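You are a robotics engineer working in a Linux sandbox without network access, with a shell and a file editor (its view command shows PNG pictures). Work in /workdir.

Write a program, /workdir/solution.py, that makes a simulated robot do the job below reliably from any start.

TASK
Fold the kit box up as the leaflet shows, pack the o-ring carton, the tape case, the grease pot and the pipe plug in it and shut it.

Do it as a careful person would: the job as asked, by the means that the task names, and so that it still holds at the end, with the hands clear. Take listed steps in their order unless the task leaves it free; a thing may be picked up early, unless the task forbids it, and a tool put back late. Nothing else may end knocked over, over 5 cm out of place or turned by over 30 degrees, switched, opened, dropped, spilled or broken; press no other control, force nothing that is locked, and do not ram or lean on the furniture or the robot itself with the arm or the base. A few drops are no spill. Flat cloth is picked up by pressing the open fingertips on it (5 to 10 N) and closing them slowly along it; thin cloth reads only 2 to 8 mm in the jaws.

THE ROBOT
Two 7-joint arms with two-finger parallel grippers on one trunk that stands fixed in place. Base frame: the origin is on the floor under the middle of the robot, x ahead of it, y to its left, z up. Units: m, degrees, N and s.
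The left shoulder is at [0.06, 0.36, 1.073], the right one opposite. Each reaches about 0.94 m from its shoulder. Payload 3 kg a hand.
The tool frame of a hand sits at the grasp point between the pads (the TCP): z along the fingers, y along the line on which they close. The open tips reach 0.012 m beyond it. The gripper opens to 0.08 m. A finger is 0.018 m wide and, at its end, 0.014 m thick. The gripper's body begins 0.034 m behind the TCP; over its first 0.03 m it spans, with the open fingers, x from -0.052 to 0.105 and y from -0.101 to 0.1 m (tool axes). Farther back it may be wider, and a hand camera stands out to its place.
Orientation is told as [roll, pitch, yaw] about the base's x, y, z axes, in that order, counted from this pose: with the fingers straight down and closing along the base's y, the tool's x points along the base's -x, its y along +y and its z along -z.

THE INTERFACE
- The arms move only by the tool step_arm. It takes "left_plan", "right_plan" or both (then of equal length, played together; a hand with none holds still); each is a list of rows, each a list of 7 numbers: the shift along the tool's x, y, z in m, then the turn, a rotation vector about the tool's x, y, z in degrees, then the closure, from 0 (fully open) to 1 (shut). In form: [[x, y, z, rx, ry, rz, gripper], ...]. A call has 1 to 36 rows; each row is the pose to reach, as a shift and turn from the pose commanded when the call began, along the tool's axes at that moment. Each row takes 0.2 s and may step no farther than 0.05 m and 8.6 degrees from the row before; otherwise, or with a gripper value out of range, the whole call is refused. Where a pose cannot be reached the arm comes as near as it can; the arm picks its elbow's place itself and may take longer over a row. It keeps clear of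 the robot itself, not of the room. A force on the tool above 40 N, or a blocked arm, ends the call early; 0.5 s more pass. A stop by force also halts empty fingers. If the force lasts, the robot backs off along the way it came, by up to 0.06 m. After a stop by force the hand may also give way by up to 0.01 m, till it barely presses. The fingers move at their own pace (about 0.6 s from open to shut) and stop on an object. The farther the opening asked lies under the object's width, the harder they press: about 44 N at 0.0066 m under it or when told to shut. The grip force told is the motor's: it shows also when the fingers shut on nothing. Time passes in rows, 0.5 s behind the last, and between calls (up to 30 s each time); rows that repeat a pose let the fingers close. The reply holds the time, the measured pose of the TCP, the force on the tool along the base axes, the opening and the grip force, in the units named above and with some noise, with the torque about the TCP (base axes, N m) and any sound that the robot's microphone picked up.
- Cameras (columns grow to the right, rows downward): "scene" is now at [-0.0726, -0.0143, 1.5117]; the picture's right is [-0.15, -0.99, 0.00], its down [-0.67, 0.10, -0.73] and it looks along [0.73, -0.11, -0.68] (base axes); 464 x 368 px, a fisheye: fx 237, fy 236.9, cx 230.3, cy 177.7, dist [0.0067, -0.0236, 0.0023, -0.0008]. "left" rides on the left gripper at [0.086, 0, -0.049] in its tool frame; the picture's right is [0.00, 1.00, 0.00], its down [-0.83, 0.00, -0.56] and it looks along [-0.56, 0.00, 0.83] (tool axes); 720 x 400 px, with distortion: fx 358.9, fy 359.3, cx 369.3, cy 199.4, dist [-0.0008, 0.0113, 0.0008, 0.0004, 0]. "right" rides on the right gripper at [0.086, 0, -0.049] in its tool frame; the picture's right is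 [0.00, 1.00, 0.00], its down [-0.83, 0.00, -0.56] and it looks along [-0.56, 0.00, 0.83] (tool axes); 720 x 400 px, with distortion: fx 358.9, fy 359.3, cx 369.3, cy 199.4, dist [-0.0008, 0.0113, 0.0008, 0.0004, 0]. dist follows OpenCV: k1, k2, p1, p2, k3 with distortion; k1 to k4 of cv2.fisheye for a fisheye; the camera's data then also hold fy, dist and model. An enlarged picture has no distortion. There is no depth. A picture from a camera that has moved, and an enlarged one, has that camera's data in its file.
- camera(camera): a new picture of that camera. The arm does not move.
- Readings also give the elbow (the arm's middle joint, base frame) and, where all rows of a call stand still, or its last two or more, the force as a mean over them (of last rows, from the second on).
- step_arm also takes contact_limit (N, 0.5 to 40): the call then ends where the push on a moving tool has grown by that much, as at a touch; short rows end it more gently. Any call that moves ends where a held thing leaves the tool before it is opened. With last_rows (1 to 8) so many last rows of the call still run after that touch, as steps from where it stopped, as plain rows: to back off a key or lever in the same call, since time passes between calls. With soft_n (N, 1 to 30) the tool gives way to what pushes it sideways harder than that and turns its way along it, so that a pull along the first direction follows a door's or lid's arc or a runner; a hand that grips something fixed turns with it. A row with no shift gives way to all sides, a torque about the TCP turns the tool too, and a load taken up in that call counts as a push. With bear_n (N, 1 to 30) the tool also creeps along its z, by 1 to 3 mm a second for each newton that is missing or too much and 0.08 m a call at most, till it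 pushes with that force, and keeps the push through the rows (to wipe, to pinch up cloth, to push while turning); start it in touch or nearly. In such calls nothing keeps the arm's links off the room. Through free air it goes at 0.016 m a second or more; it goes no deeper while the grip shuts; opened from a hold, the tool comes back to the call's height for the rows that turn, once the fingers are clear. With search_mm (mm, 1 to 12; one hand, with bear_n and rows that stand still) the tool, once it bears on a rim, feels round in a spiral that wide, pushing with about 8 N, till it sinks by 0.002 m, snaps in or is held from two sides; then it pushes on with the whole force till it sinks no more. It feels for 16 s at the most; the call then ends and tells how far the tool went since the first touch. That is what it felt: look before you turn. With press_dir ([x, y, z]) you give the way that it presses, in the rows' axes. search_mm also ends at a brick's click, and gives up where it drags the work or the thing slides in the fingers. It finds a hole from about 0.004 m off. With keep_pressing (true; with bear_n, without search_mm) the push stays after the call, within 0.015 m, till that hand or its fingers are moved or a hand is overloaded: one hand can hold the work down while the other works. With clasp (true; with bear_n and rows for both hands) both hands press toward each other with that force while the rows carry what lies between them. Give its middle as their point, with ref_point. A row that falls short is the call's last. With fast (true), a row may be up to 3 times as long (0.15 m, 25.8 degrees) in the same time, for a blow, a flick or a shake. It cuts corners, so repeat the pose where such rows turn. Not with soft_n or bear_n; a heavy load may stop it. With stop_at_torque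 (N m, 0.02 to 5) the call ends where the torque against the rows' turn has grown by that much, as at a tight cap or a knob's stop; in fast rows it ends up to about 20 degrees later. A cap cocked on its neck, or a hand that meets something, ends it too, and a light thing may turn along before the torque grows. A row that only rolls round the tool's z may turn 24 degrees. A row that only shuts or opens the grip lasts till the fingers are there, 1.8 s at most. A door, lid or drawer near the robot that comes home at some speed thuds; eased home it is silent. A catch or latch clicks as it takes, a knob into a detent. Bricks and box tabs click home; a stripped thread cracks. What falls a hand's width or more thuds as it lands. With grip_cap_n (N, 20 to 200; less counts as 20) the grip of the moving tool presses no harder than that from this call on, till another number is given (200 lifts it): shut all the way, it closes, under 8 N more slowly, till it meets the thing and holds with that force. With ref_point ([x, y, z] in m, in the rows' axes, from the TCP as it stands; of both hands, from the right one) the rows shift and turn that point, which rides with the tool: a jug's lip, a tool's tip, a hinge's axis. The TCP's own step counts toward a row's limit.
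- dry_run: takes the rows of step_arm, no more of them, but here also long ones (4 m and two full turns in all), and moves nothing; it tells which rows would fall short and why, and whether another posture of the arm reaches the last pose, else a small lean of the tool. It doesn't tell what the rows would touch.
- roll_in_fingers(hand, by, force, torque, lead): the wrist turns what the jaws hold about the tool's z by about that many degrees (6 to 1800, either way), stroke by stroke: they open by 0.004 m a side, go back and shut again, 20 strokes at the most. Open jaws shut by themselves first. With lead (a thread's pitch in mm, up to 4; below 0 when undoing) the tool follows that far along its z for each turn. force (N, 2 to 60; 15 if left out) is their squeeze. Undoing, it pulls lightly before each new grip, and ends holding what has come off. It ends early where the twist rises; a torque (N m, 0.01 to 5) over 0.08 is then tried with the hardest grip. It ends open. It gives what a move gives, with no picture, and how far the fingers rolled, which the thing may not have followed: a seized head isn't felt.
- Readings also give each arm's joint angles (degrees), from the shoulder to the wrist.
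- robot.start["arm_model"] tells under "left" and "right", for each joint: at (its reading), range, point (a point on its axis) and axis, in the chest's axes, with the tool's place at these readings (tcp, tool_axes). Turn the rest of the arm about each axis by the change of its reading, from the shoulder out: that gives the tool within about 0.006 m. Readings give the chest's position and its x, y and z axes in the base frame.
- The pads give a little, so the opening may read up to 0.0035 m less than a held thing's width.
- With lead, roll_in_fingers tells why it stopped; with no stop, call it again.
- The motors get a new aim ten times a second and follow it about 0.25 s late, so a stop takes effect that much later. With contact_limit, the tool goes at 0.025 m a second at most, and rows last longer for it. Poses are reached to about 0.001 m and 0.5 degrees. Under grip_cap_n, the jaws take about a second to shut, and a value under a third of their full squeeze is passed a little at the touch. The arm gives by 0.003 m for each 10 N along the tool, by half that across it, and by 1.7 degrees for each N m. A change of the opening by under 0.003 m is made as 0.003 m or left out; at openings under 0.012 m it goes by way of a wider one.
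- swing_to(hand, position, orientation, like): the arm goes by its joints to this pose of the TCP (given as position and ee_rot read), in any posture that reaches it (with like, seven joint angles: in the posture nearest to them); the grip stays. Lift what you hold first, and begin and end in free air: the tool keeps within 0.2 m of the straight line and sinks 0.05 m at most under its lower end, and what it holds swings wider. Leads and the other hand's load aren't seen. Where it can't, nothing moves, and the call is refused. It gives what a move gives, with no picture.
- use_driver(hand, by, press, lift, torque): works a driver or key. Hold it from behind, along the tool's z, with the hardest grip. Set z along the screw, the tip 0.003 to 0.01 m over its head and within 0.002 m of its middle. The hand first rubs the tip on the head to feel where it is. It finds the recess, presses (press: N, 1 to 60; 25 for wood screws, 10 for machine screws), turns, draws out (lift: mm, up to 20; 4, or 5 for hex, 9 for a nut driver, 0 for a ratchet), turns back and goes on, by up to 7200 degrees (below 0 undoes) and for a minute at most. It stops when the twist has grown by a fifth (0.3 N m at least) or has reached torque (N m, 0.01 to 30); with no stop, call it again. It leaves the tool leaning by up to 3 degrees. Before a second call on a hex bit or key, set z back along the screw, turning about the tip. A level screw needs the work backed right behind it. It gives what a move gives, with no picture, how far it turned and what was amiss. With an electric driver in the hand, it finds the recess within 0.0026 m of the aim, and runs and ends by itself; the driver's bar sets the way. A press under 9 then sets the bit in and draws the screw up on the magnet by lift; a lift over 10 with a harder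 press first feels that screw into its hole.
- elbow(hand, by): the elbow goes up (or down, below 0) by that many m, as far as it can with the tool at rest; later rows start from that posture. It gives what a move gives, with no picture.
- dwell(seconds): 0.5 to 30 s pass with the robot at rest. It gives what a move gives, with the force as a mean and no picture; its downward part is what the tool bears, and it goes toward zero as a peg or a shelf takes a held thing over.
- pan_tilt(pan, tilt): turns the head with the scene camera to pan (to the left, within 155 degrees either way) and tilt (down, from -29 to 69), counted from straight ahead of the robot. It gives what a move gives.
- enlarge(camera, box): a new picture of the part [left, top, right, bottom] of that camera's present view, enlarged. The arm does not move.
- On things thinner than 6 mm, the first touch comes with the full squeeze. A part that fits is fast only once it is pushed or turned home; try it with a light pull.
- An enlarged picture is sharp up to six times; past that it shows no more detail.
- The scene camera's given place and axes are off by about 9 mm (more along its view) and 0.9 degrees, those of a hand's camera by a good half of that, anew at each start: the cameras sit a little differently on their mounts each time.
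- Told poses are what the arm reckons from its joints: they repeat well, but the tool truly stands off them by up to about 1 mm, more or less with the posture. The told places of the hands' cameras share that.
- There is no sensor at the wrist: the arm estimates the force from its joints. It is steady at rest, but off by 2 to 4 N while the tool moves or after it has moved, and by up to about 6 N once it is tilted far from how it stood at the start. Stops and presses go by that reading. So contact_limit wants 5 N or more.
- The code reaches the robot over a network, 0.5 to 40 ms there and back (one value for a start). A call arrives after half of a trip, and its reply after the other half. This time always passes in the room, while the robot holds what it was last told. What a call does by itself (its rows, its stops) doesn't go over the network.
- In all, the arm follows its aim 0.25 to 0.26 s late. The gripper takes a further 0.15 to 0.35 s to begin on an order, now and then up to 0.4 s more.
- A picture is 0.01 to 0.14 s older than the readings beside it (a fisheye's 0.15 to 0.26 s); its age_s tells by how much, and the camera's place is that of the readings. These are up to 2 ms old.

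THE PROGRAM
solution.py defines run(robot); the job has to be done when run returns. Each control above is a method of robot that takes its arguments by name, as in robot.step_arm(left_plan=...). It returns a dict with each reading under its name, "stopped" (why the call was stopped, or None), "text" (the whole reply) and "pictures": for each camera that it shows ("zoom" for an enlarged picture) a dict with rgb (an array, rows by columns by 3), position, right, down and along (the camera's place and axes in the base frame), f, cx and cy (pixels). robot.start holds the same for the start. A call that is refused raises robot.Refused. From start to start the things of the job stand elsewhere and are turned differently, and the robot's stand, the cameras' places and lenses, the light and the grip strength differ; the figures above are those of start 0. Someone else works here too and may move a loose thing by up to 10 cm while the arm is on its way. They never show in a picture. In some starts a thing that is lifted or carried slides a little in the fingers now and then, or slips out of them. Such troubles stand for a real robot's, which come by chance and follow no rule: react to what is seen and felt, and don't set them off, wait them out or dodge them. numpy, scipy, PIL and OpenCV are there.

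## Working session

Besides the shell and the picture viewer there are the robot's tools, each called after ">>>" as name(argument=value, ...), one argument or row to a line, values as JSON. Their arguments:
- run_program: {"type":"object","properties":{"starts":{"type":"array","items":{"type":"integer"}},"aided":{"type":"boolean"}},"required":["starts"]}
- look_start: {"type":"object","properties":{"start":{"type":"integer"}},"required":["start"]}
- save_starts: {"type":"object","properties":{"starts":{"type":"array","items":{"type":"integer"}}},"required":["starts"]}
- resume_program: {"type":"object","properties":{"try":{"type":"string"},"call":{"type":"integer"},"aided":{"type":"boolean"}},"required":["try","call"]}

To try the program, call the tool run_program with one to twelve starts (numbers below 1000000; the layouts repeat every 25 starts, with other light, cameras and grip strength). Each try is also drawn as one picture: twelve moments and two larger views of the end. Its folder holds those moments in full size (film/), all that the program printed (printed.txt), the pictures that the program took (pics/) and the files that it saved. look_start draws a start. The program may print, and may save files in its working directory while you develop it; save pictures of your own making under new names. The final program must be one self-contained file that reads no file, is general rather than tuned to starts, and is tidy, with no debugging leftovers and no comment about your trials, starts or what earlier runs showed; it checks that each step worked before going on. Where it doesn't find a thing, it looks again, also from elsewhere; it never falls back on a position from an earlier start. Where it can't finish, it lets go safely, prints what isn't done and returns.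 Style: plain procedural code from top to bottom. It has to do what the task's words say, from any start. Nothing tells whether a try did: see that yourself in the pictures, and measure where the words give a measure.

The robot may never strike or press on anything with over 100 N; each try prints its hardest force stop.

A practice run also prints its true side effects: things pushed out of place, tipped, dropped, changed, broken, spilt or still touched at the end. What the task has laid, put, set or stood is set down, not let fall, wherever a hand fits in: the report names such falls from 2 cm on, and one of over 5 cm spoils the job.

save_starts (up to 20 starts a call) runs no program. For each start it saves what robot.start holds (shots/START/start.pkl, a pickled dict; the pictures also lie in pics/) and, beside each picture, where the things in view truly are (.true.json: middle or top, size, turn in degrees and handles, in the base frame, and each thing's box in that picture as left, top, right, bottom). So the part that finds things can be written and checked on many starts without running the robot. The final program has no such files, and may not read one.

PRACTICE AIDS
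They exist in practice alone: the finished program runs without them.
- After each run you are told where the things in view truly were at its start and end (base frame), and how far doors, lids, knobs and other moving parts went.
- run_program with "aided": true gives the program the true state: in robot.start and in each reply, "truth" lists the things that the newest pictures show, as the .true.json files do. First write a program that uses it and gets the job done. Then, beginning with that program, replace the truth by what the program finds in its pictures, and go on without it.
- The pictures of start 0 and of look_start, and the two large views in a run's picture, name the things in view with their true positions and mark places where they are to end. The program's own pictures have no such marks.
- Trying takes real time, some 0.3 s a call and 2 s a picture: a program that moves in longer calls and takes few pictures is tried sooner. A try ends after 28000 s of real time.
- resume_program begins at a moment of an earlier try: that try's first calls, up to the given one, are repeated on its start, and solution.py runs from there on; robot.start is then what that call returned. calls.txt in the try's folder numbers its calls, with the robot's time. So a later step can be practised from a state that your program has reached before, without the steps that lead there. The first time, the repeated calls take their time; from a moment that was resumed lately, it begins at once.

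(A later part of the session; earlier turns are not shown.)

View /workdir/v/t.png

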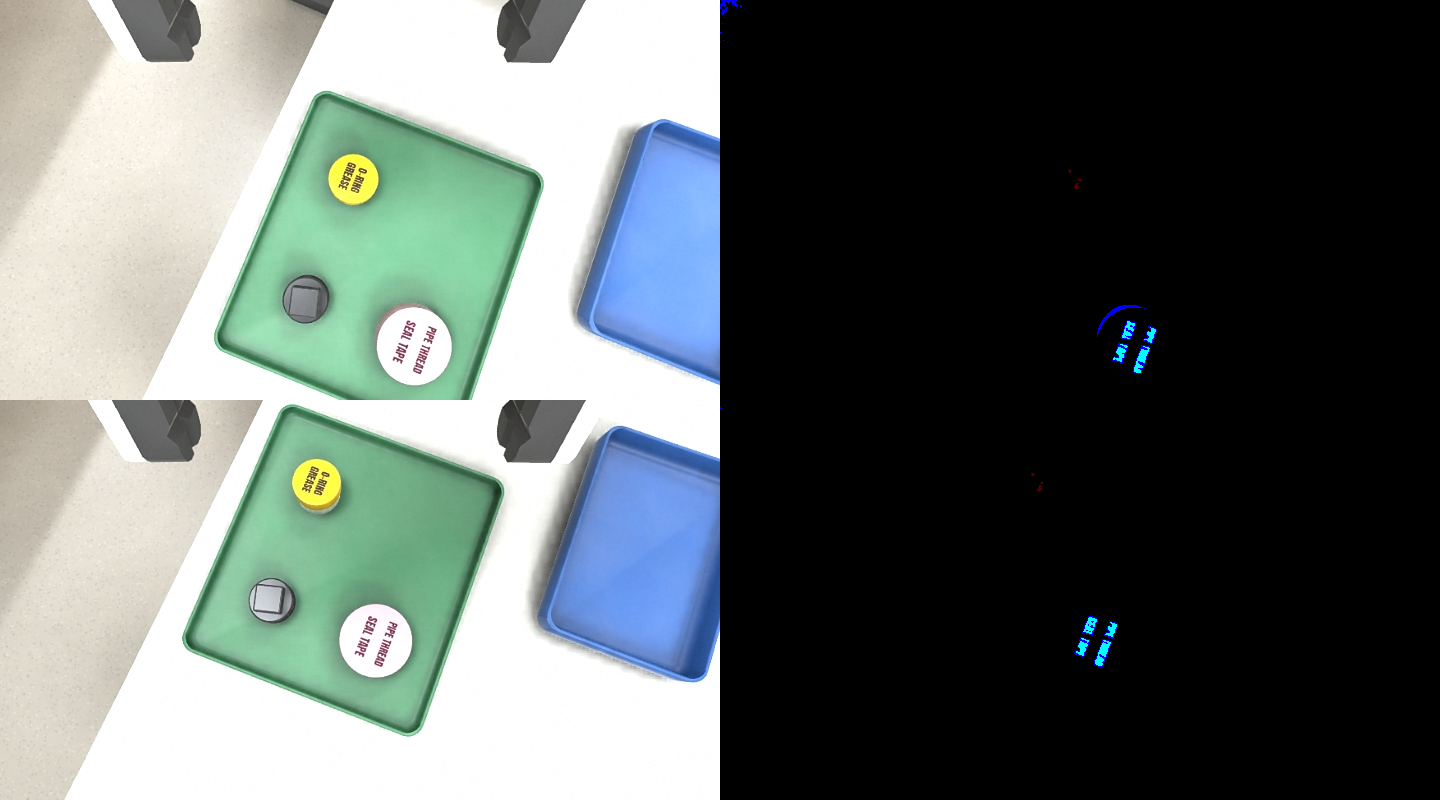

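```bash
cd /workdir && wc -l src/*.py && cat src/a_move.py && cat src/b_see.py
```

```text
  175 src/a_move.py
  466 src/b_see.py
  827 src/c_job.py
 1468 total
"""Fold the kit box, pack the four things in it and shut it.

Lengths are in mm and angles in degrees. Moves are planned in the box's frame: the origin lies on the table under
the middle of its floor, u points to the front wall, v to the left of that and w up. The panels on the side of
positive v are called right. A pose of a hand is [u, v, w, yaw, lean along u, lean along v, opening].
"""
from types import SimpleNamespace

import cv2
import numpy as np
from scipy.ndimage import map_coordinates
from scipy.spatial.transform import Rotation

TABLE = 760.0
HANDS = ("left", "right")
RIGHT_SHOULDER = np.array([60.0, -360.0, 1073.0])
DOWN = np.diag([-1.0, 1.0, -1.0])
S = {}


class Trouble(Exception):
    """A step did not work."""


def need(condition, complaint):
    if not condition:
        raise Trouble(complaint)


# ---------------------------------------------------------------- moving the hands

def sin(a):
    return np.sin(np.radians(a))


def cos(a):
    return np.cos(np.radians(a))


def turned(xy, a):
    return np.asarray(xy, float) @ np.array([[cos(a), sin(a)], [-sin(a), cos(a)]])


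def call(name, **arguments):
    try:
        reply = getattr(S["robot"], name)(**arguments)
    except S["robot"].Refused as refusal:
        raise Trouble(f"{name} was refused: {refusal}")
    if "t" in reply:
        S["reply"] = reply
        S["clicks"] += reply["text"].count("click")
    return reply


def pose(uv, w, yaw, lean=(0, 0), gap=80):
    """Place of the fingertips, turn about the upright, lean of the hand's body and opening."""
    return np.array([uv[0], uv[1], w, yaw, lean[0], lean[1], gap], float)


def to_base(p):
    x, y, a = S["frame"]
    return pose(turned(p[:2], a) + (x, y), p[2], p[3] + a, turned(p[4:6], a), p[6])


def to_frame(p):
    x, y, a = S["frame"]
    return pose(turned(p[:2] - (x, y), -a), p[2], p[3] - a, turned(p[4:6], -a), p[6])


def tool(p):
    """TCP (m) and tool axes of a pose in the base frame."""
    lean = Rotation.from_rotvec([-p[5], p[4], 0], degrees=True)
    axes = (lean * Rotation.from_euler("z", p[3], degrees=True)).as_matrix() @ DOWN
    return (p[:3] + (0, 0, TABLE) - 12 * axes[:, 2]) / 1000, axes


def measured(hand, near_yaw=0):
    """A hand's pose in the base frame, by the last readings."""
    reply = S["reply"]
    turn = Rotation.from_euler("xyz", reply[hand + "_ee_rot"], degrees=True)
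    up = turn.apply([0, 0, 1])
    lean = up[:2] * np.degrees(np.arccos(min(up[2], 1))) / max(np.hypot(*up[:2]), 1e-9)
    flat = Rotation.from_rotvec([lean[1], -lean[0], 0], degrees=True) * turn
    yaw = near_yaw + (flat.as_euler("zyx", degrees=True)[0] - near_yaw + 180) % 360 - 180
    tip = np.array(reply[hand + "_position"]) * 1000 - 12 * up
    return pose(tip, tip[2] - TABLE, yaw, lean, opening(hand))


def opening(hand):
    return S["reply"][hand + "_grip_width"] * 1000


def at(hand):
    """The last pose planned for a hand."""
    return to_frame((S["queue"][hand] or [S["aim"][hand]])[-1])


def to(hand, goal, step=40, turn=8.3):
    """Plan a straight move in rows of at most step mm and turn degrees."""
    start = at(hand)
    way = goal - start
    rows = int(np.ceil(max(np.linalg.norm(way[:3]) / step, np.linalg.norm(way[3:6]) / turn, 1) - 1e-6))
    for k in range(1, rows + 1):
        S["queue"][hand].append(to_base(np.append((start + way * k / rows)[:6], goal[6])))


def shift(hand, uv=(0, 0), w=None, gap=None, step=40):
    p = at(hand)
    p[:2] += uv
    p[2] = p[2] if w is None else w
    p[6] = p[6] if gap is None else gap
    to(hand, p, step)


def stay(hand, rows=1):
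    S["queue"][hand] += [to_base(at(hand))] * rows


def sync():
    """Let the hand with fewer planned rows wait for the other."""
    rows = max(len(q) for q in S["queue"].values())
    for hand in HANDS:
        stay(hand, rows - len(S["queue"][hand]))


def over(hand, goal, height=85):
    """Plan to go up and across to a place above the goal."""
    if at(hand)[2] < height - 1:
        shift(hand, w=height, step=35)
    above = goal.copy()
    above[2] = max(height, goal[2])
    to(hand, above, 45)


def press(hand, goal, newton):
    """Plan to come down on flat card and bear on it."""
    touch = 3 + 9 * sin(np.hypot(*goal[4:6]))
    for w, step in ((touch + 12, 35), (touch + 4, 8), (touch - newton / 2.6, 2.6)):
        to(hand, pose(goal, w, goal[3], goal[4:6], goal[6]), step)


def plan_rows(hand, poses):
    origin, axes = tool(S["aim"][hand])
    rows = []
    for p in poses:
        tcp, goal = tool(p)
        turn = Rotation.from_matrix(axes.T @ goal).as_rotvec(degrees=True)
        rows.append([float(x) for x in (*axes.T @ (tcp - origin), *turn, np.clip(1 - p[6] / 80, 0, 1))])
    return rows


def play(**options):
    """Run the planned rows; tells whether they all ran."""
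    hands = [hand for hand in HANDS if S["queue"][hand]]
    sync()
    queue, S["queue"] = S["queue"], {hand: [] for hand in HANDS}
    while queue["left"]:
        n = min(36, len(queue["left"]))
        while max(abs(p[3] - S["aim"][hand][3]) for hand in hands for p in queue[hand][:n]) > 160:
            n -= 1
        reply = call("step_arm", **{hand + "_plan": plan_rows(hand, queue[hand][:n]) for hand in hands}, **options)
        for hand in hands:
            S["aim"][hand] = queue[hand][n - 1]
        if reply["stopped"] or "out of reach" in reply["text"]:
            for hand in HANDS:
                S["aim"][hand] = np.append(measured(hand, S["aim"][hand][3])[:6], S["aim"][hand][6])
            return False
        queue = {hand: rows[n:] for hand, rows in queue.items()}
    return True


def go(**options):
    need(play(**options), "a move ended early")


# ---------------------------------------------------------------- the shape of the box

def both_sides(half):
    return half + [(u, -v) for u, v in half[::-1]]


def blank():
    """The flat blank: each panel's parent, a point of its crease, the way away from the crease, and its outline."""
    panels = {
        "floor": (None, (-76.5, 0), (1, 0), both_sides([(-76.5, 86.5), (76.5, 86.5)])),
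        "front wall": ("floor", (76.5, 0), (1, 0), both_sides([(76.5, 88), (124.9, 88)])),
        "wall top": ("front wall", (124.9, 0), (1, 0), both_sides([(124.9, 84), (131.6, 84)])),
        "inner wall": ("wall top", (131.6, 0), (1, 0), both_sides([(131.6, 83.8), (177.2, 81.3)])),
        "back wall": ("floor", (-76.5, 0), (-1, 0), both_sides([(-124.5, 86.5), (-76.5, 86.5)])),
        "lid": ("back wall", (-124.5, 0), (-1, 0), both_sides([(-267.5, 82.6), (-124.5, 82.6)])),
        "flap": ("lid", (-267.5, 0), (-1, 0), both_sides([(-307, 66.2), (-267.5, 77.5)])),
    }
    for side, sign in (("right", 1), ("left", -1)):
        for name, parent, crease, out, outline in (
            ("side", "floor", (0, 86.5), (0, 1), [(-73.2, 86.5), (-73.2, 134.3), (73.2, 134.3), (73.2, 86.5)]),
            ("front ear", side + " side", (73.2, 0), (1, 0),
             [(73.2, 89.5), (73.2, 132.5), (113.3, 132.5), (133, 122.8), (133, 89.5)]),
            ("back ear", side + " side", (-73.2, 0), (-1, 0),
             [(-128.2, 89.5), (-128.2, 122.4), (-108, 132.5), (-73.2, 132.5), (-73.2, 89.5)]),
            ("wing", "lid", (0, 82), (0, 1),
             [(-260.6, 82), (-244.7, 122), (-174, 122), (-158, 113.7), (-144, 104.2), (-133.6, 93.6), (-130, 82)]),
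            ("tab", "inner wall", (177.2, 0), (1, 0), [(177.2, 29), (177.2, 64.5), (180.2, 63.5), (180.2, 30)]),
        ):
            mirror = np.array([1, sign])
            panels[f"{side} {name}"] = (parent, mirror * crease, mirror * out, (mirror * outline)[::sign])
    return panels


def within(outline, points):
    corners = np.array(outline, float)
    along = np.roll(corners, -1, 0) - corners
    off = points[:, None, :2] - corners
    return (along[:, 0] * off[..., 1] - along[:, 1] * off[..., 0] <= 0).all(1)


def rim_points():
    """Points along the rims of all panels and of the floor's slots: their panel's number, place and outward
    direction, and for those on a crease the number of the panel that turns about it (else -1)."""
    outlines = [panel[3] for panel in PANELS.values()]
    slots = [[(68, v), (72.3, v), (72.3, v + 37), (68, v + 37)] for v in (29, -66)]
    rows = []
    for k, outline in [*enumerate(outlines), *[(0, slot) for slot in slots]]:
        corners = np.array(outline, float)
        for a, b in zip(corners, np.roll(corners, -1, 0)):
            length = np.linalg.norm(b - a)
            count = int(length / 4) if length > 8 else 0
            rows += [[k, *a + (b - a) * (i + 0.5) / count, 0, *turned((b - a) / length, 90), 0] for i in range(count)]
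    rows = np.array(rows)
    owner, place, outward = rows[:, 0].astype(int), rows[:, 1:4], rows[:, 4:]
    joints = [np.where(within(outline, place + 0.2 * outward) & (owner != k), np.maximum(owner, k), -1)
              for k, outline in enumerate(outlines)]
    return owner, place, outward, np.max(joints, 0)


PANELS = blank()
OWNER, EDGE, OUTWARD, JOINT = rim_points()


def spin(axis, a):
    x, y, z = axis
    cross = np.array([[0, -z, y], [z, 0, -x], [-y, x, 0]])
    return np.eye(3) + sin(a) * cross + (1 - cos(a)) * cross @ cross


def placed(frame, angles):
    """Turn and shift of each panel, from the flat blank's middle plane to the room."""
    places = {None: (spin((0, 0, 1), frame[2]), np.array([frame[0], frame[1], TABLE + 1.5]))}
    for name, (parent, crease, out, _) in PANELS.items():
        turn, origin = places[parent]
        own = turn @ spin((out[1], -out[0], 0), angles.get(name, 0))
        places[name] = (own, origin + (turn - own)[:, :2] @ crease)
    return np.array([places[n][0] for n in PANELS]), np.array([places[n][1] for n in PANELS])


def apart(frame, other):
    """How far the blank's ends move between two of its places."""
    return max(np.linalg.norm(frame[:2] + turned((u, 0), frame[2]) - other[:2] - turned((u, 0), other[2]))
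               for u in (-267, 130))


# ---------------------------------------------------------------- pictures

def camera_place(picture):
    """Place and axes of a picture's camera, corrected for the way it sits on its mount."""
    mount = S["mount"][picture["camera"]]
    axes = np.array([picture["right"], picture["down"], picture["along"]]).T
    skew = Rotation.from_rotvec(mount[3:], degrees=True).as_matrix()
    return picture["position"] * 1000 + axes @ mount[:3], axes @ skew


def project(picture, points):
    """Pixels of points in the room; those out of sight come to lie far outside."""
    origin, axes = camera_place(picture)
    x, y, z = np.moveaxis((points - origin) @ axes, -1, 0)
    k = picture.get("dist", np.zeros(5))
    if picture.get("model") == "fisheye":
        r = np.hypot(x, y) + 1e-9
        a = np.arctan2(r, z)
        scale = a * np.polyval([*k[::-1], 1], a * a) / r
        x, y = x * scale, y * scale
    else:
        x, y = x / np.maximum(z, 1e-3), y / np.maximum(z, 1e-3)
        r = np.minimum(x * x + y * y, 3)
        scale = np.polyval([k[4], k[1], k[0], 1], r) + 2 * (k[2] * y + k[3] * x) * (r < 3)
        x, y = x * scale + k[3] * r, y * scale + k[2] * r
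    return np.stack([picture["f"] * x + picture["cx"], picture.get("fy", picture["f"]) * y + picture["cy"]], -1)


def on_level(picture, pixel, height):
    """The point at this height over the table that a pixel of a hand's camera shows."""
    origin, axes = camera_place(picture)
    ray = axes @ [(pixel[0] - picture["cx"]) / picture["f"], (pixel[1] - picture["cy"]) / picture["f"], 1]
    return (origin + ray * (TABLE + height - origin[2]) / min(ray[2], -1e-3))[:2]


def sample(image, pixels):
    """Values of a one-channel image at these pixels, nan outside it."""
    return map_coordinates(image, [pixels[..., 1], pixels[..., 0]], order=1, cval=np.nan)


def top_view(picture, layer, xs, ys, height):
    """One of a picture's layers as seen from above, on a level plane at this height over the table."""
    x, y = np.meshgrid(xs, ys, indexing="ij")
    return sample(picture[layer], project(picture, np.dstack([x, y, np.full(x.shape, TABLE + height)])))


def develop(picture):
    """Add layers to a picture: its true colours, their brightness and brownness, and where they are the card's."""
    rgb = cv2.GaussianBlur(picture["rgb"].astype(np.float32), (0, 0), 0.8) / S["white"][picture["camera"]]
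    r, g, b = np.moveaxis(rgb, -1, 0)
    tint = np.log((r + 2) / (b + 2))
    hue_fits = (tint < 0.85) & (abs(np.log((r + 2) / (g + 2)) - 0.4 * tint) < 0.1)
    picture.update(colour=rgb, light=np.log(g + 10), brown=r - b, card=np.clip((tint - 0.17) / 0.15, 0, 1) * hue_fits)
    return picture


def balance(pictures):
    """Take each camera's colour cast from the palest things that it shows in these pictures."""
    for camera in {p["camera"] for p in pictures}:
        pixels = np.concatenate([p["rgb"][::4, ::4].reshape(-1, 3) for p in pictures if p["camera"] == camera])
        pixels = pixels[pixels.max(1) < 250].astype(float)
        white = np.median(pixels[pixels.min(1) >= np.percentile(pixels.min(1), 90)], 0)
        S["white"][camera] = white / white[1]
    return [develop(p) for p in pictures]


def photo(camera):
    return develop(dict(call("camera", camera=camera)["pictures"][camera], camera=camera))


# ---------------------------------------------------------------- finding the box

def edge_points(picture, frame, angles, chosen):
    """The chosen rim points in the room, on the face that the camera sees, their outward and their face's directions."""
    turns, origins = placed(frame, angles)
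    turn = turns[OWNER[chosen]]
    points = np.einsum("nij,nj->ni", turn, EDGE[chosen]) + origins[OWNER[chosen]]
    outward, face = np.einsum("nij,nj->ni", turn, OUTWARD[chosen]), turn[:, :, 2]
    facing = np.sign(np.sum((camera_place(picture)[0] - points) * face, 1))
    facing *= 1 - 1.5 * np.maximum(outward[:, 2], 0) * (JOINT[chosen] < 0)
    return points + 1.5 * facing[:, None] * face, outward, face


def edges_in_view(picture, frame, angles, chosen, outline):
    """Those of the chosen rim points that no panel hides (with outline: and that have no card behind them),
    with their pixels, their normals in the picture and the pixels to a mm."""
    points, outward, face = edge_points(picture, frame, angles, chosen)
    eye = camera_place(picture)[0]
    pixels = project(picture, points)
    along = project(picture, points + np.cross(face, outward)) - pixels
    normals = turned(along, 90) / np.maximum(np.linalg.norm(along, axis=1, keepdims=True), 1e-9)
    across = np.sum((project(picture, points + outward) - pixels) * normals, 1)
    scale = picture["f"] / np.linalg.norm(points - eye, axis=1)
    size = np.array(picture["rgb"].shape[1::-1])
    seen = (abs(across) > 0.15 * scale) & (pixels > 3).all(1) & (pixels < size - 4).all(1)
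    beyond = points + outward * (2 * scale / np.maximum(abs(across), 0.15 * scale))[:, None]
< truncated lines 362-367 >
...) & (OWNER[chosen] != k) & within(panel[3], through))
    return chosen[seen], pixels[seen], (normals * np.sign(across)[:, None])[seen], scale[seen]


def edge_drop(picture, pixels, normals, offsets):
    """How fully (0 to 1) and how steeply the card's colour ends at these offsets (px) from edge points."""
    places = pixels[:, None] + offsets[..., None] * normals[:, None]
    deep, inner, near, outer = (sample(picture["brown"], places + step * normals[:, None]) for step in (-4.5, -3, -1.2, 1.2))
    on_card = sample(picture["card"], places - 3 * normals[:, None]) > 0.5
    return np.nan_to_num((near - outer) / (np.fmax.reduce([deep, inner, near]) + 3) * on_card), np.nan_to_num(near - outer)


def match_edges(picture, frame, angles, reach):
    """The rim points that the picture shows within reach (mm) of where they should be: their numbers, pixels,
    normals and scales, and how many were looked for."""
    chosen, pixels, normals, scale = edges_in_view(picture, frame, angles, np.arange(len(EDGE)), True)
    offsets = np.linspace(-1, 1, 41) * (reach * scale[:, None] + 1)
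    drop, slope = edge_drop(picture, pixels, normals, offsets)
    peak = (drop[:, 1:-1] > 0.25) & (slope[:, 1:-1] >= slope[:, :-2]) & (slope[:, 1:-1] >= slope[:, 2:])
    best = np.argmax(peak * drop[:, 1:-1] * (1 - 0.5 * abs(np.linspace(-1, 1, 39))), 1) + 1
    rows = np.arange(len(chosen))
    a, b, c = (slope[rows, best + i] for i in (-1, 0, 1))
    offset = offsets[rows, best] + (offsets[:, 1] - offsets[:, 0]) * (a - c) / np.minimum(2 * (a - 2 * b + c), -1e-6)
    found = peak.any(1)
    return chosen[found], (pixels + offset[:, None] * normals)[found], normals[found], scale[found], len(chosen)


def misfit(pictures, matches, frame, angles):
    """How far (mm) the matched edges lie from the model's."""
    return np.concatenate([
        np.sum((project(p, edge_points(p, frame, angles, chosen)[0]) - pixels) * normals, 1) / scale
        for p, (chosen, pixels, normals, scale, _) in zip(pictures, matches)])


def support(pictures, frame, angles):
    """The share of the box's outline that the pictures show where it should be."""
    matches = [match_edges(p, frame, angles, 2) for p in pictures]
    return np.sum(abs(misfit(pictures, matches, frame, angles)) < 1.2) / (sum(m[4] for m in matches) + 10)


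def unpack(x, angles, loose, mounts):
    """Split the numbers of a fit into the box's place, its angles and the cameras' mounts."""
    S["mount"].update(zip(mounts, x[3 + len(loose):].reshape(-1, 6)))
    return x[:3], {**angles, **dict(zip(loose, x[3:]))}


def fit_box(pictures, frame, angles, mounts=(), reaches=(8, 5, 3, 2, 2)):
    """Fit the box's place, with some play in its folds, and the named cameras' mounts to the edges in the pictures.
    Gives the place and its support."""
    loose = [name for name in angles if abs(angles[name]) > 4]
    model = (angles, loose, mounts)
    prior = np.r_[frame, [angles[name] for name in loose], np.zeros(6 * len(mounts))]
    doubt = np.r_[10, 10, 4, [2 if name in ("front wall", "wall top", "inner wall") else 6 for name in loose],
                  [3, 3, 6, 0.4, 0.4, 0.4] * len(mounts)]
    x = prior
    for reach in reaches:
        matches = [match_edges(p, *unpack(x, *model), reach) for p in pictures]
        error = misfit(pictures, matches, *unpack(x, *model))
        slopes = np.array([misfit(pictures, matches, *unpack(x + 0.01 * axis, *model)) - error
                           for axis in np.eye(len(x))]).T / 0.01
        step = np.zeros(len(x))
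        for _ in range(6):
            weight = 0.3 / (1 + ((error + slopes @ step) / (reach / 4)) ** 2)
            normal = slopes.T @ (weight[:, None] * slopes) + np.diag(doubt ** -2.0)
            step = -np.linalg.solve(normal, slopes.T @ (weight * error) + (x - prior) / doubt ** 2)
        x = x + step
    return x[:3], support(pictures, *unpack(x, *model))


def edge_contrast(picture, pixels, normals):
    """How clearly (0 to 1) the picture shows an edge with card inside it at these points."""
    steps = []
    for way in (normals, turned(normals, 90)):
        values = sample(picture["light"], pixels[:, None] + np.arange(-3, 3.1)[:, None] * way[:, None])
        steps.append(np.nan_to_num(abs(values[:, 2:] - values[:, :-2]).max(1)))
    shade = np.clip((steps[0] - steps[1] / 2) / 0.15, 0, 1) * (sample(picture["card"], pixels - 4 * normals) > 0.5)
    drop = np.clip(edge_drop(picture, pixels, normals, np.array([[-1.5, 0, 1.5]]))[0].max(1) / 0.4, 0, 1)
    return np.maximum(shade, drop)


def scan_angle(pictures, frame, angles, name, low, high):
    """The angle at which a panel's edges, with those of the panels beyond it, show best, and how well.
    Where two angles look much alike, the one near the expected angle is taken."""
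    names, moving = list(PANELS), [name]
    for other in names:
        if PANELS[other][0] in moving and "ear" not in other:
            moving.append(other)
    folded = [k for k, other in enumerate(names) if other != name and angles.get(other, 0) > 45]
    chosen = np.flatnonzero(np.isin(OWNER, [names.index(n) for n in moving]) & np.isin(JOINT, [-1] + folded))
    tried, scores = np.arange(low, high + 1, 2), []
    for a in tried:
        views = [edges_in_view(p, frame, {**angles, name: a}, chosen, False) for p in pictures]
        scores.append(sum(np.sum(edge_contrast(p, *view[1:3]) - 0.3) for p, view in zip(pictures, views)))
    best = np.argmax(scores * np.where(abs(tried - angles.get(name, 0)) < 16, 1.25, 1))
    return int(tried[best]), scores[best] / len(chosen)


def search_box(pictures, angles, middle, radius, turns):
    """The place near middle where the box's shape best covers what is card in the pictures, and how well."""
    cell, margin = 6, 60
    n = int(radius / cell)
    steps = np.arange(-n - margin, n + margin + 1) * cell
    maps = [sum(np.nan_to_num(2 * top_view(p, "card", middle[0] + steps, middle[1] + steps, 2 + 16 * level) - 1)
                for p in pictures) for level in range(9)]
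    turn, origin = placed((0, 0, 0), angles)
    best = (None, -np.inf)
    for a in turns:
        score = np.zeros((2 * n + 1, 2 * n + 1))
        for offset, weight in ((-8, 1.3), (8, -1)):
            points = (np.einsum("nij,nj->ni", turn[OWNER], EDGE + offset * OUTWARD) + origin[OWNER])[::2]
            levels = np.clip(np.round((points[:, 2] - TABLE) / 16), 0, 8).astype(int)
            for level, (i, j) in zip(levels, np.round(turned(points[:, :2], a) / cell).astype(int) + margin):
                score += weight * maps[level][i:i + 2 * n + 1, j:j + 2 * n + 1] / len(points)
        i, j = np.unravel_index(np.argmax(score), score.shape)
        if score[i, j] > best[1]:
            best = (np.array([middle[0] + (i - n) * cell, middle[1] + (j - n) * cell, a]), score[i, j])
    return best


def search_nearby(pictures, angles):
    return search_box(pictures, angles, S["frame"][:2], 132, S["frame"][2] + np.arange(-32, 33, 4))[0]


def judge(pictures, guess):
    """From a guess of the box's place: its place, the support of that, and its angles with the watched ones measured."""
    angles = dict(S["angles"])
    frame, share = fit_box(pictures, guess, angles)
    for name, low, high in S["watched"]:
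        angle, score = scan_angle(pictures, frame, angles, name, low, high)
        if score > 0.2:
            angles[name] = angle
    if S["watched"]:
        frame, share = fit_box(pictures, frame, angles)
    return frame, share, angles


def look(hands=HANDS):
    """Find the box anew with the hands' cameras and measure the watched folds; tells how far it has moved."""
    pictures = [photo(hand) for hand in hands]
    frame, share, angles = judge(pictures, S["frame"])
    guess = search_nearby(pictures, angles)
    if apart(guess, frame) > 12:
        other = judge(pictures, guess)
        if other[1] > share + 0.15:
            frame, share, angles = other
    need(share > 0.35, "the box is not seen where it was")
    moved = apart(frame, S["frame"])
    S["frame"], S["angles"] = frame, angles
    return moved


def corner_at(pictures, middle, a):
    """For a table that is turned by a: how clearly a corner shows behind middle and to its right, and where.
    A stretch of edge that should be in view and is not counts against it."""
    along, across = np.arange(-560, 500, 3.0), np.arange(-330, 330, 3.0)
    flat = turned(np.stack(np.meshgrid(along, across, indexing="ij"), -1), a) + middle
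    steps = np.zeros((2, len(along), len(across)))
    for p in pictures:
        pixels = project(p, np.dstack([flat, np.full(flat.shape[:2], TABLE)]))
        pale, card = sample(p["pale"], pixels), sample(p["card"], pixels)
        for axis in (0, 1):
            inner, outer = np.roll(pale, -1, axis), np.roll(pale, 1, axis)
            edge = np.clip((inner - outer - 0.05) / 0.25, 0, 1) * (inner > -0.4)
            bare = np.maximum(np.roll(card, 2, axis), np.roll(card, -2, axis)) < 0.8
            steps[axis] += np.nan_to_num((edge - 0.2) * bare)
    near = np.maximum(np.cumsum(steps[0, :, ::-1], 1)[:, ::-1], 0)
    side = np.maximum(np.cumsum(steps[1, ::-1], 0)[::-1], 0)
    score = cv2.GaussianBlur(np.sqrt(near * side) + (near + side) / 4, (3, 3), 0)
    score = score[2:np.searchsorted(along, -200), 2:np.searchsorted(across, -50)]
    i, j = np.unravel_index(np.argmax(score), score.shape)
    return score[i, j], *middle + turned((along[i + 2], across[j + 2]), a), a


def find_corner(pictures, frame):
    """The table's corner behind the blank, with the direction of the edge that runs along it, and how clear it is."""
    for p in pictures:
        r, g, b = np.moveaxis(p["colour"] + 5, -1, 0)
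        p["pale"] = np.log(g / np.percentile(np.min(p["colour"], -1), 97)) - 2 * abs(np.log(r / b))
    rough = max(corner_at(pictures, frame[:2], a) for a in frame[2] + np.arange(-42, 43, 2))
    score, *corner = max(corner_at(pictures, frame[:2], a) for a in rough[3] + np.arange(-1.5, 1.6, 0.5))
    return np.array(corner), score


# ---------------------------------------------------------------- finding the things

# Length, width and height of each thing, and its place in the box.
THINGS = {"o-ring carton": (56, 38, 22, (23, 27)), "tape case": (52, 52, 20, (-27, -28)),
          "grease pot": (36, 36, 22, (-38, 37)), "pipe plug": (32, 32, 23, (34, -39))}


def find_tray(picture):
    """The middle of the greenest patch of the table within the arms' reach."""
    r, g, b = np.moveaxis(np.log(picture["colour"] + 3), -1, 0)
    picture["green"] = 1.0 * ((g - r > 0.25) & (g - b > 0.1))
    xs, ys = np.arange(300, 1100, 5.0), np.arange(-800, 400, 5.0)
    green = cv2.blur(np.nan_to_num(top_view(picture, "green", xs, ys, 5)), (31, 31))
    i, j = np.unravel_index(np.argmax(green), green.shape)
    return np.array([xs[i], ys[j]]) if green[i, j] > 0.1 else None


def colour_masks(picture, name):
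    """Where a picture has a thing's colour, by a looser and a stricter measure."""
    r, g, b = np.moveaxis(np.log(picture["colour"] + 3), -1, 0)
    if name == "pipe plug":
        grey = (abs(r - g) < 0.17) & (abs(b - g) < 0.2) & (r - b < 0.2)
        return [grey & (g < np.percentile(g, 97) - darker) for darker in (0.55, 1.1)]
    if name == "grease pot":
        return [(r > g) & (g - b - 1.5 * (r - g) > yellow) for yellow in (0.17, 0.5)]
    if name == "tape case":
        return [(r - g > pink) & (b - g > (r - g) / 2 - 0.15) for pink in (0.05, 0.17)]
    return [(b - r > blue) & (b - g > 0.4 * blue) for blue in (0.2, 0.45)]


def blobs(picture, name):
    """Convex outlines of the patches of a thing's colour that lie wholly in the picture."""
    rows, columns = picture["rgb"].shape[:2]
    found = []
    for mask in colour_masks(picture, name):
        mask = cv2.morphologyEx(mask.astype(np.uint8), cv2.MORPH_OPEN, np.ones((3, 3)))
        mask = cv2.morphologyEx(mask, cv2.MORPH_CLOSE, np.ones((5, 5)))
        for contour in cv2.findContours(mask, cv2.RETR_LIST, cv2.CHAIN_APPROX_SIMPLE)[0]:
            left, top, across, down = cv2.boundingRect(contour)
            blob = cv2.convexHull(contour).astype(np.float32)
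            area = cv2.contourArea(blob)
            filled = -cv2.contourArea(contour, True) > 0.5 * area
            if area > 200 and filled and min(left, top, columns - left - across, rows - top - down) >= 2:
                found.append(blob)
    return found


def thing_size(name, roll):
    """Length, width and height of a thing that lies rolled about its length."""
    length, width, height, _ = THINGS[name]
    return (length, height, width) if roll == 90 else (length, width, height)


def thing_shape(name, roll, turn, view):
    """Points that span the coloured part of a thing, as far as it shows from the direction view."""
    length, width, height, _ = THINGS[name]
    ring = np.array([turned((width / 2, 0), a) for a in range(0, 360, 15)])
    if length > width:
        ring = np.array([(1, 1), (1, -1), (-1, -1), (-1, 1)]) * (length / 2, width / 2)
    layers = {"grease pot": [(1, 14.5), (1, height)], "pipe plug": [(1, 0), (1, 12), (0.65, height)]}
    points = np.concatenate([np.c_[ring * size, np.full(len(ring), w - height / 2)]
                             for size, w in layers.get(name, [(1, 0), (1, height)])])
    axes = spin((0, 0, 1), turn) @ spin((1, 0, 0), roll)
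    middle, view = axes @ points.mean(0), view @ axes / np.linalg.norm(view)
    if name == "grease pot" and view[2] < 0:
        points = points[points[:, :2] @ view[:2] >= 0]
    return points @ axes.T + (-middle[0], -middle[1], TABLE + 3.5 + thing_size(name, roll)[2] / 2)


def middle_of(contour):
    moments = cv2.moments(contour)
    return np.array([moments["m10"], moments["m01"]]) / max(moments["m00"], 1e-9)


def find_thing(picture, name, near, radius, tumbled):
    """The best match for a thing within radius of near: how well its outline fits (0 to 1), its place, turn and roll."""
    ways = [(turn, 0) for turn in range(0, 180 if name == "o-ring carton" else 1, 2)]
    if tumbled:
        ways += [(0, 180)] + [(turn, 90) for turn in range(0, 360, 6) if thing_size(name, 90)[2] < 40]
    best = (0, None, 0, 0)
    for blob in blobs(picture, name):
        seen = on_level(picture, middle_of(blob), 16)
        if np.linalg.norm(seen - near) > radius:
            continue
        for turn, roll in ways:
            shape = thing_shape(name, roll, turn, camera_place(picture)[0] - (*seen, TABLE + 16))
            place = seen.copy()
            for _ in range(3):
                outline = cv2.convexHull(project(picture, shape + (*place, 0)).astype(np.float32))
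                place += seen - on_level(picture, middle_of(outline), 16)
            shared = cv2.intersectConvexConvex(blob, outline)[0]
            fit = shared / (cv2.contourArea(blob) + cv2.contourArea(outline) - shared) - 0.04 * (roll > 0)
            if fit > best[0]:
                best = (fit, place, turn, roll)
    return best
```

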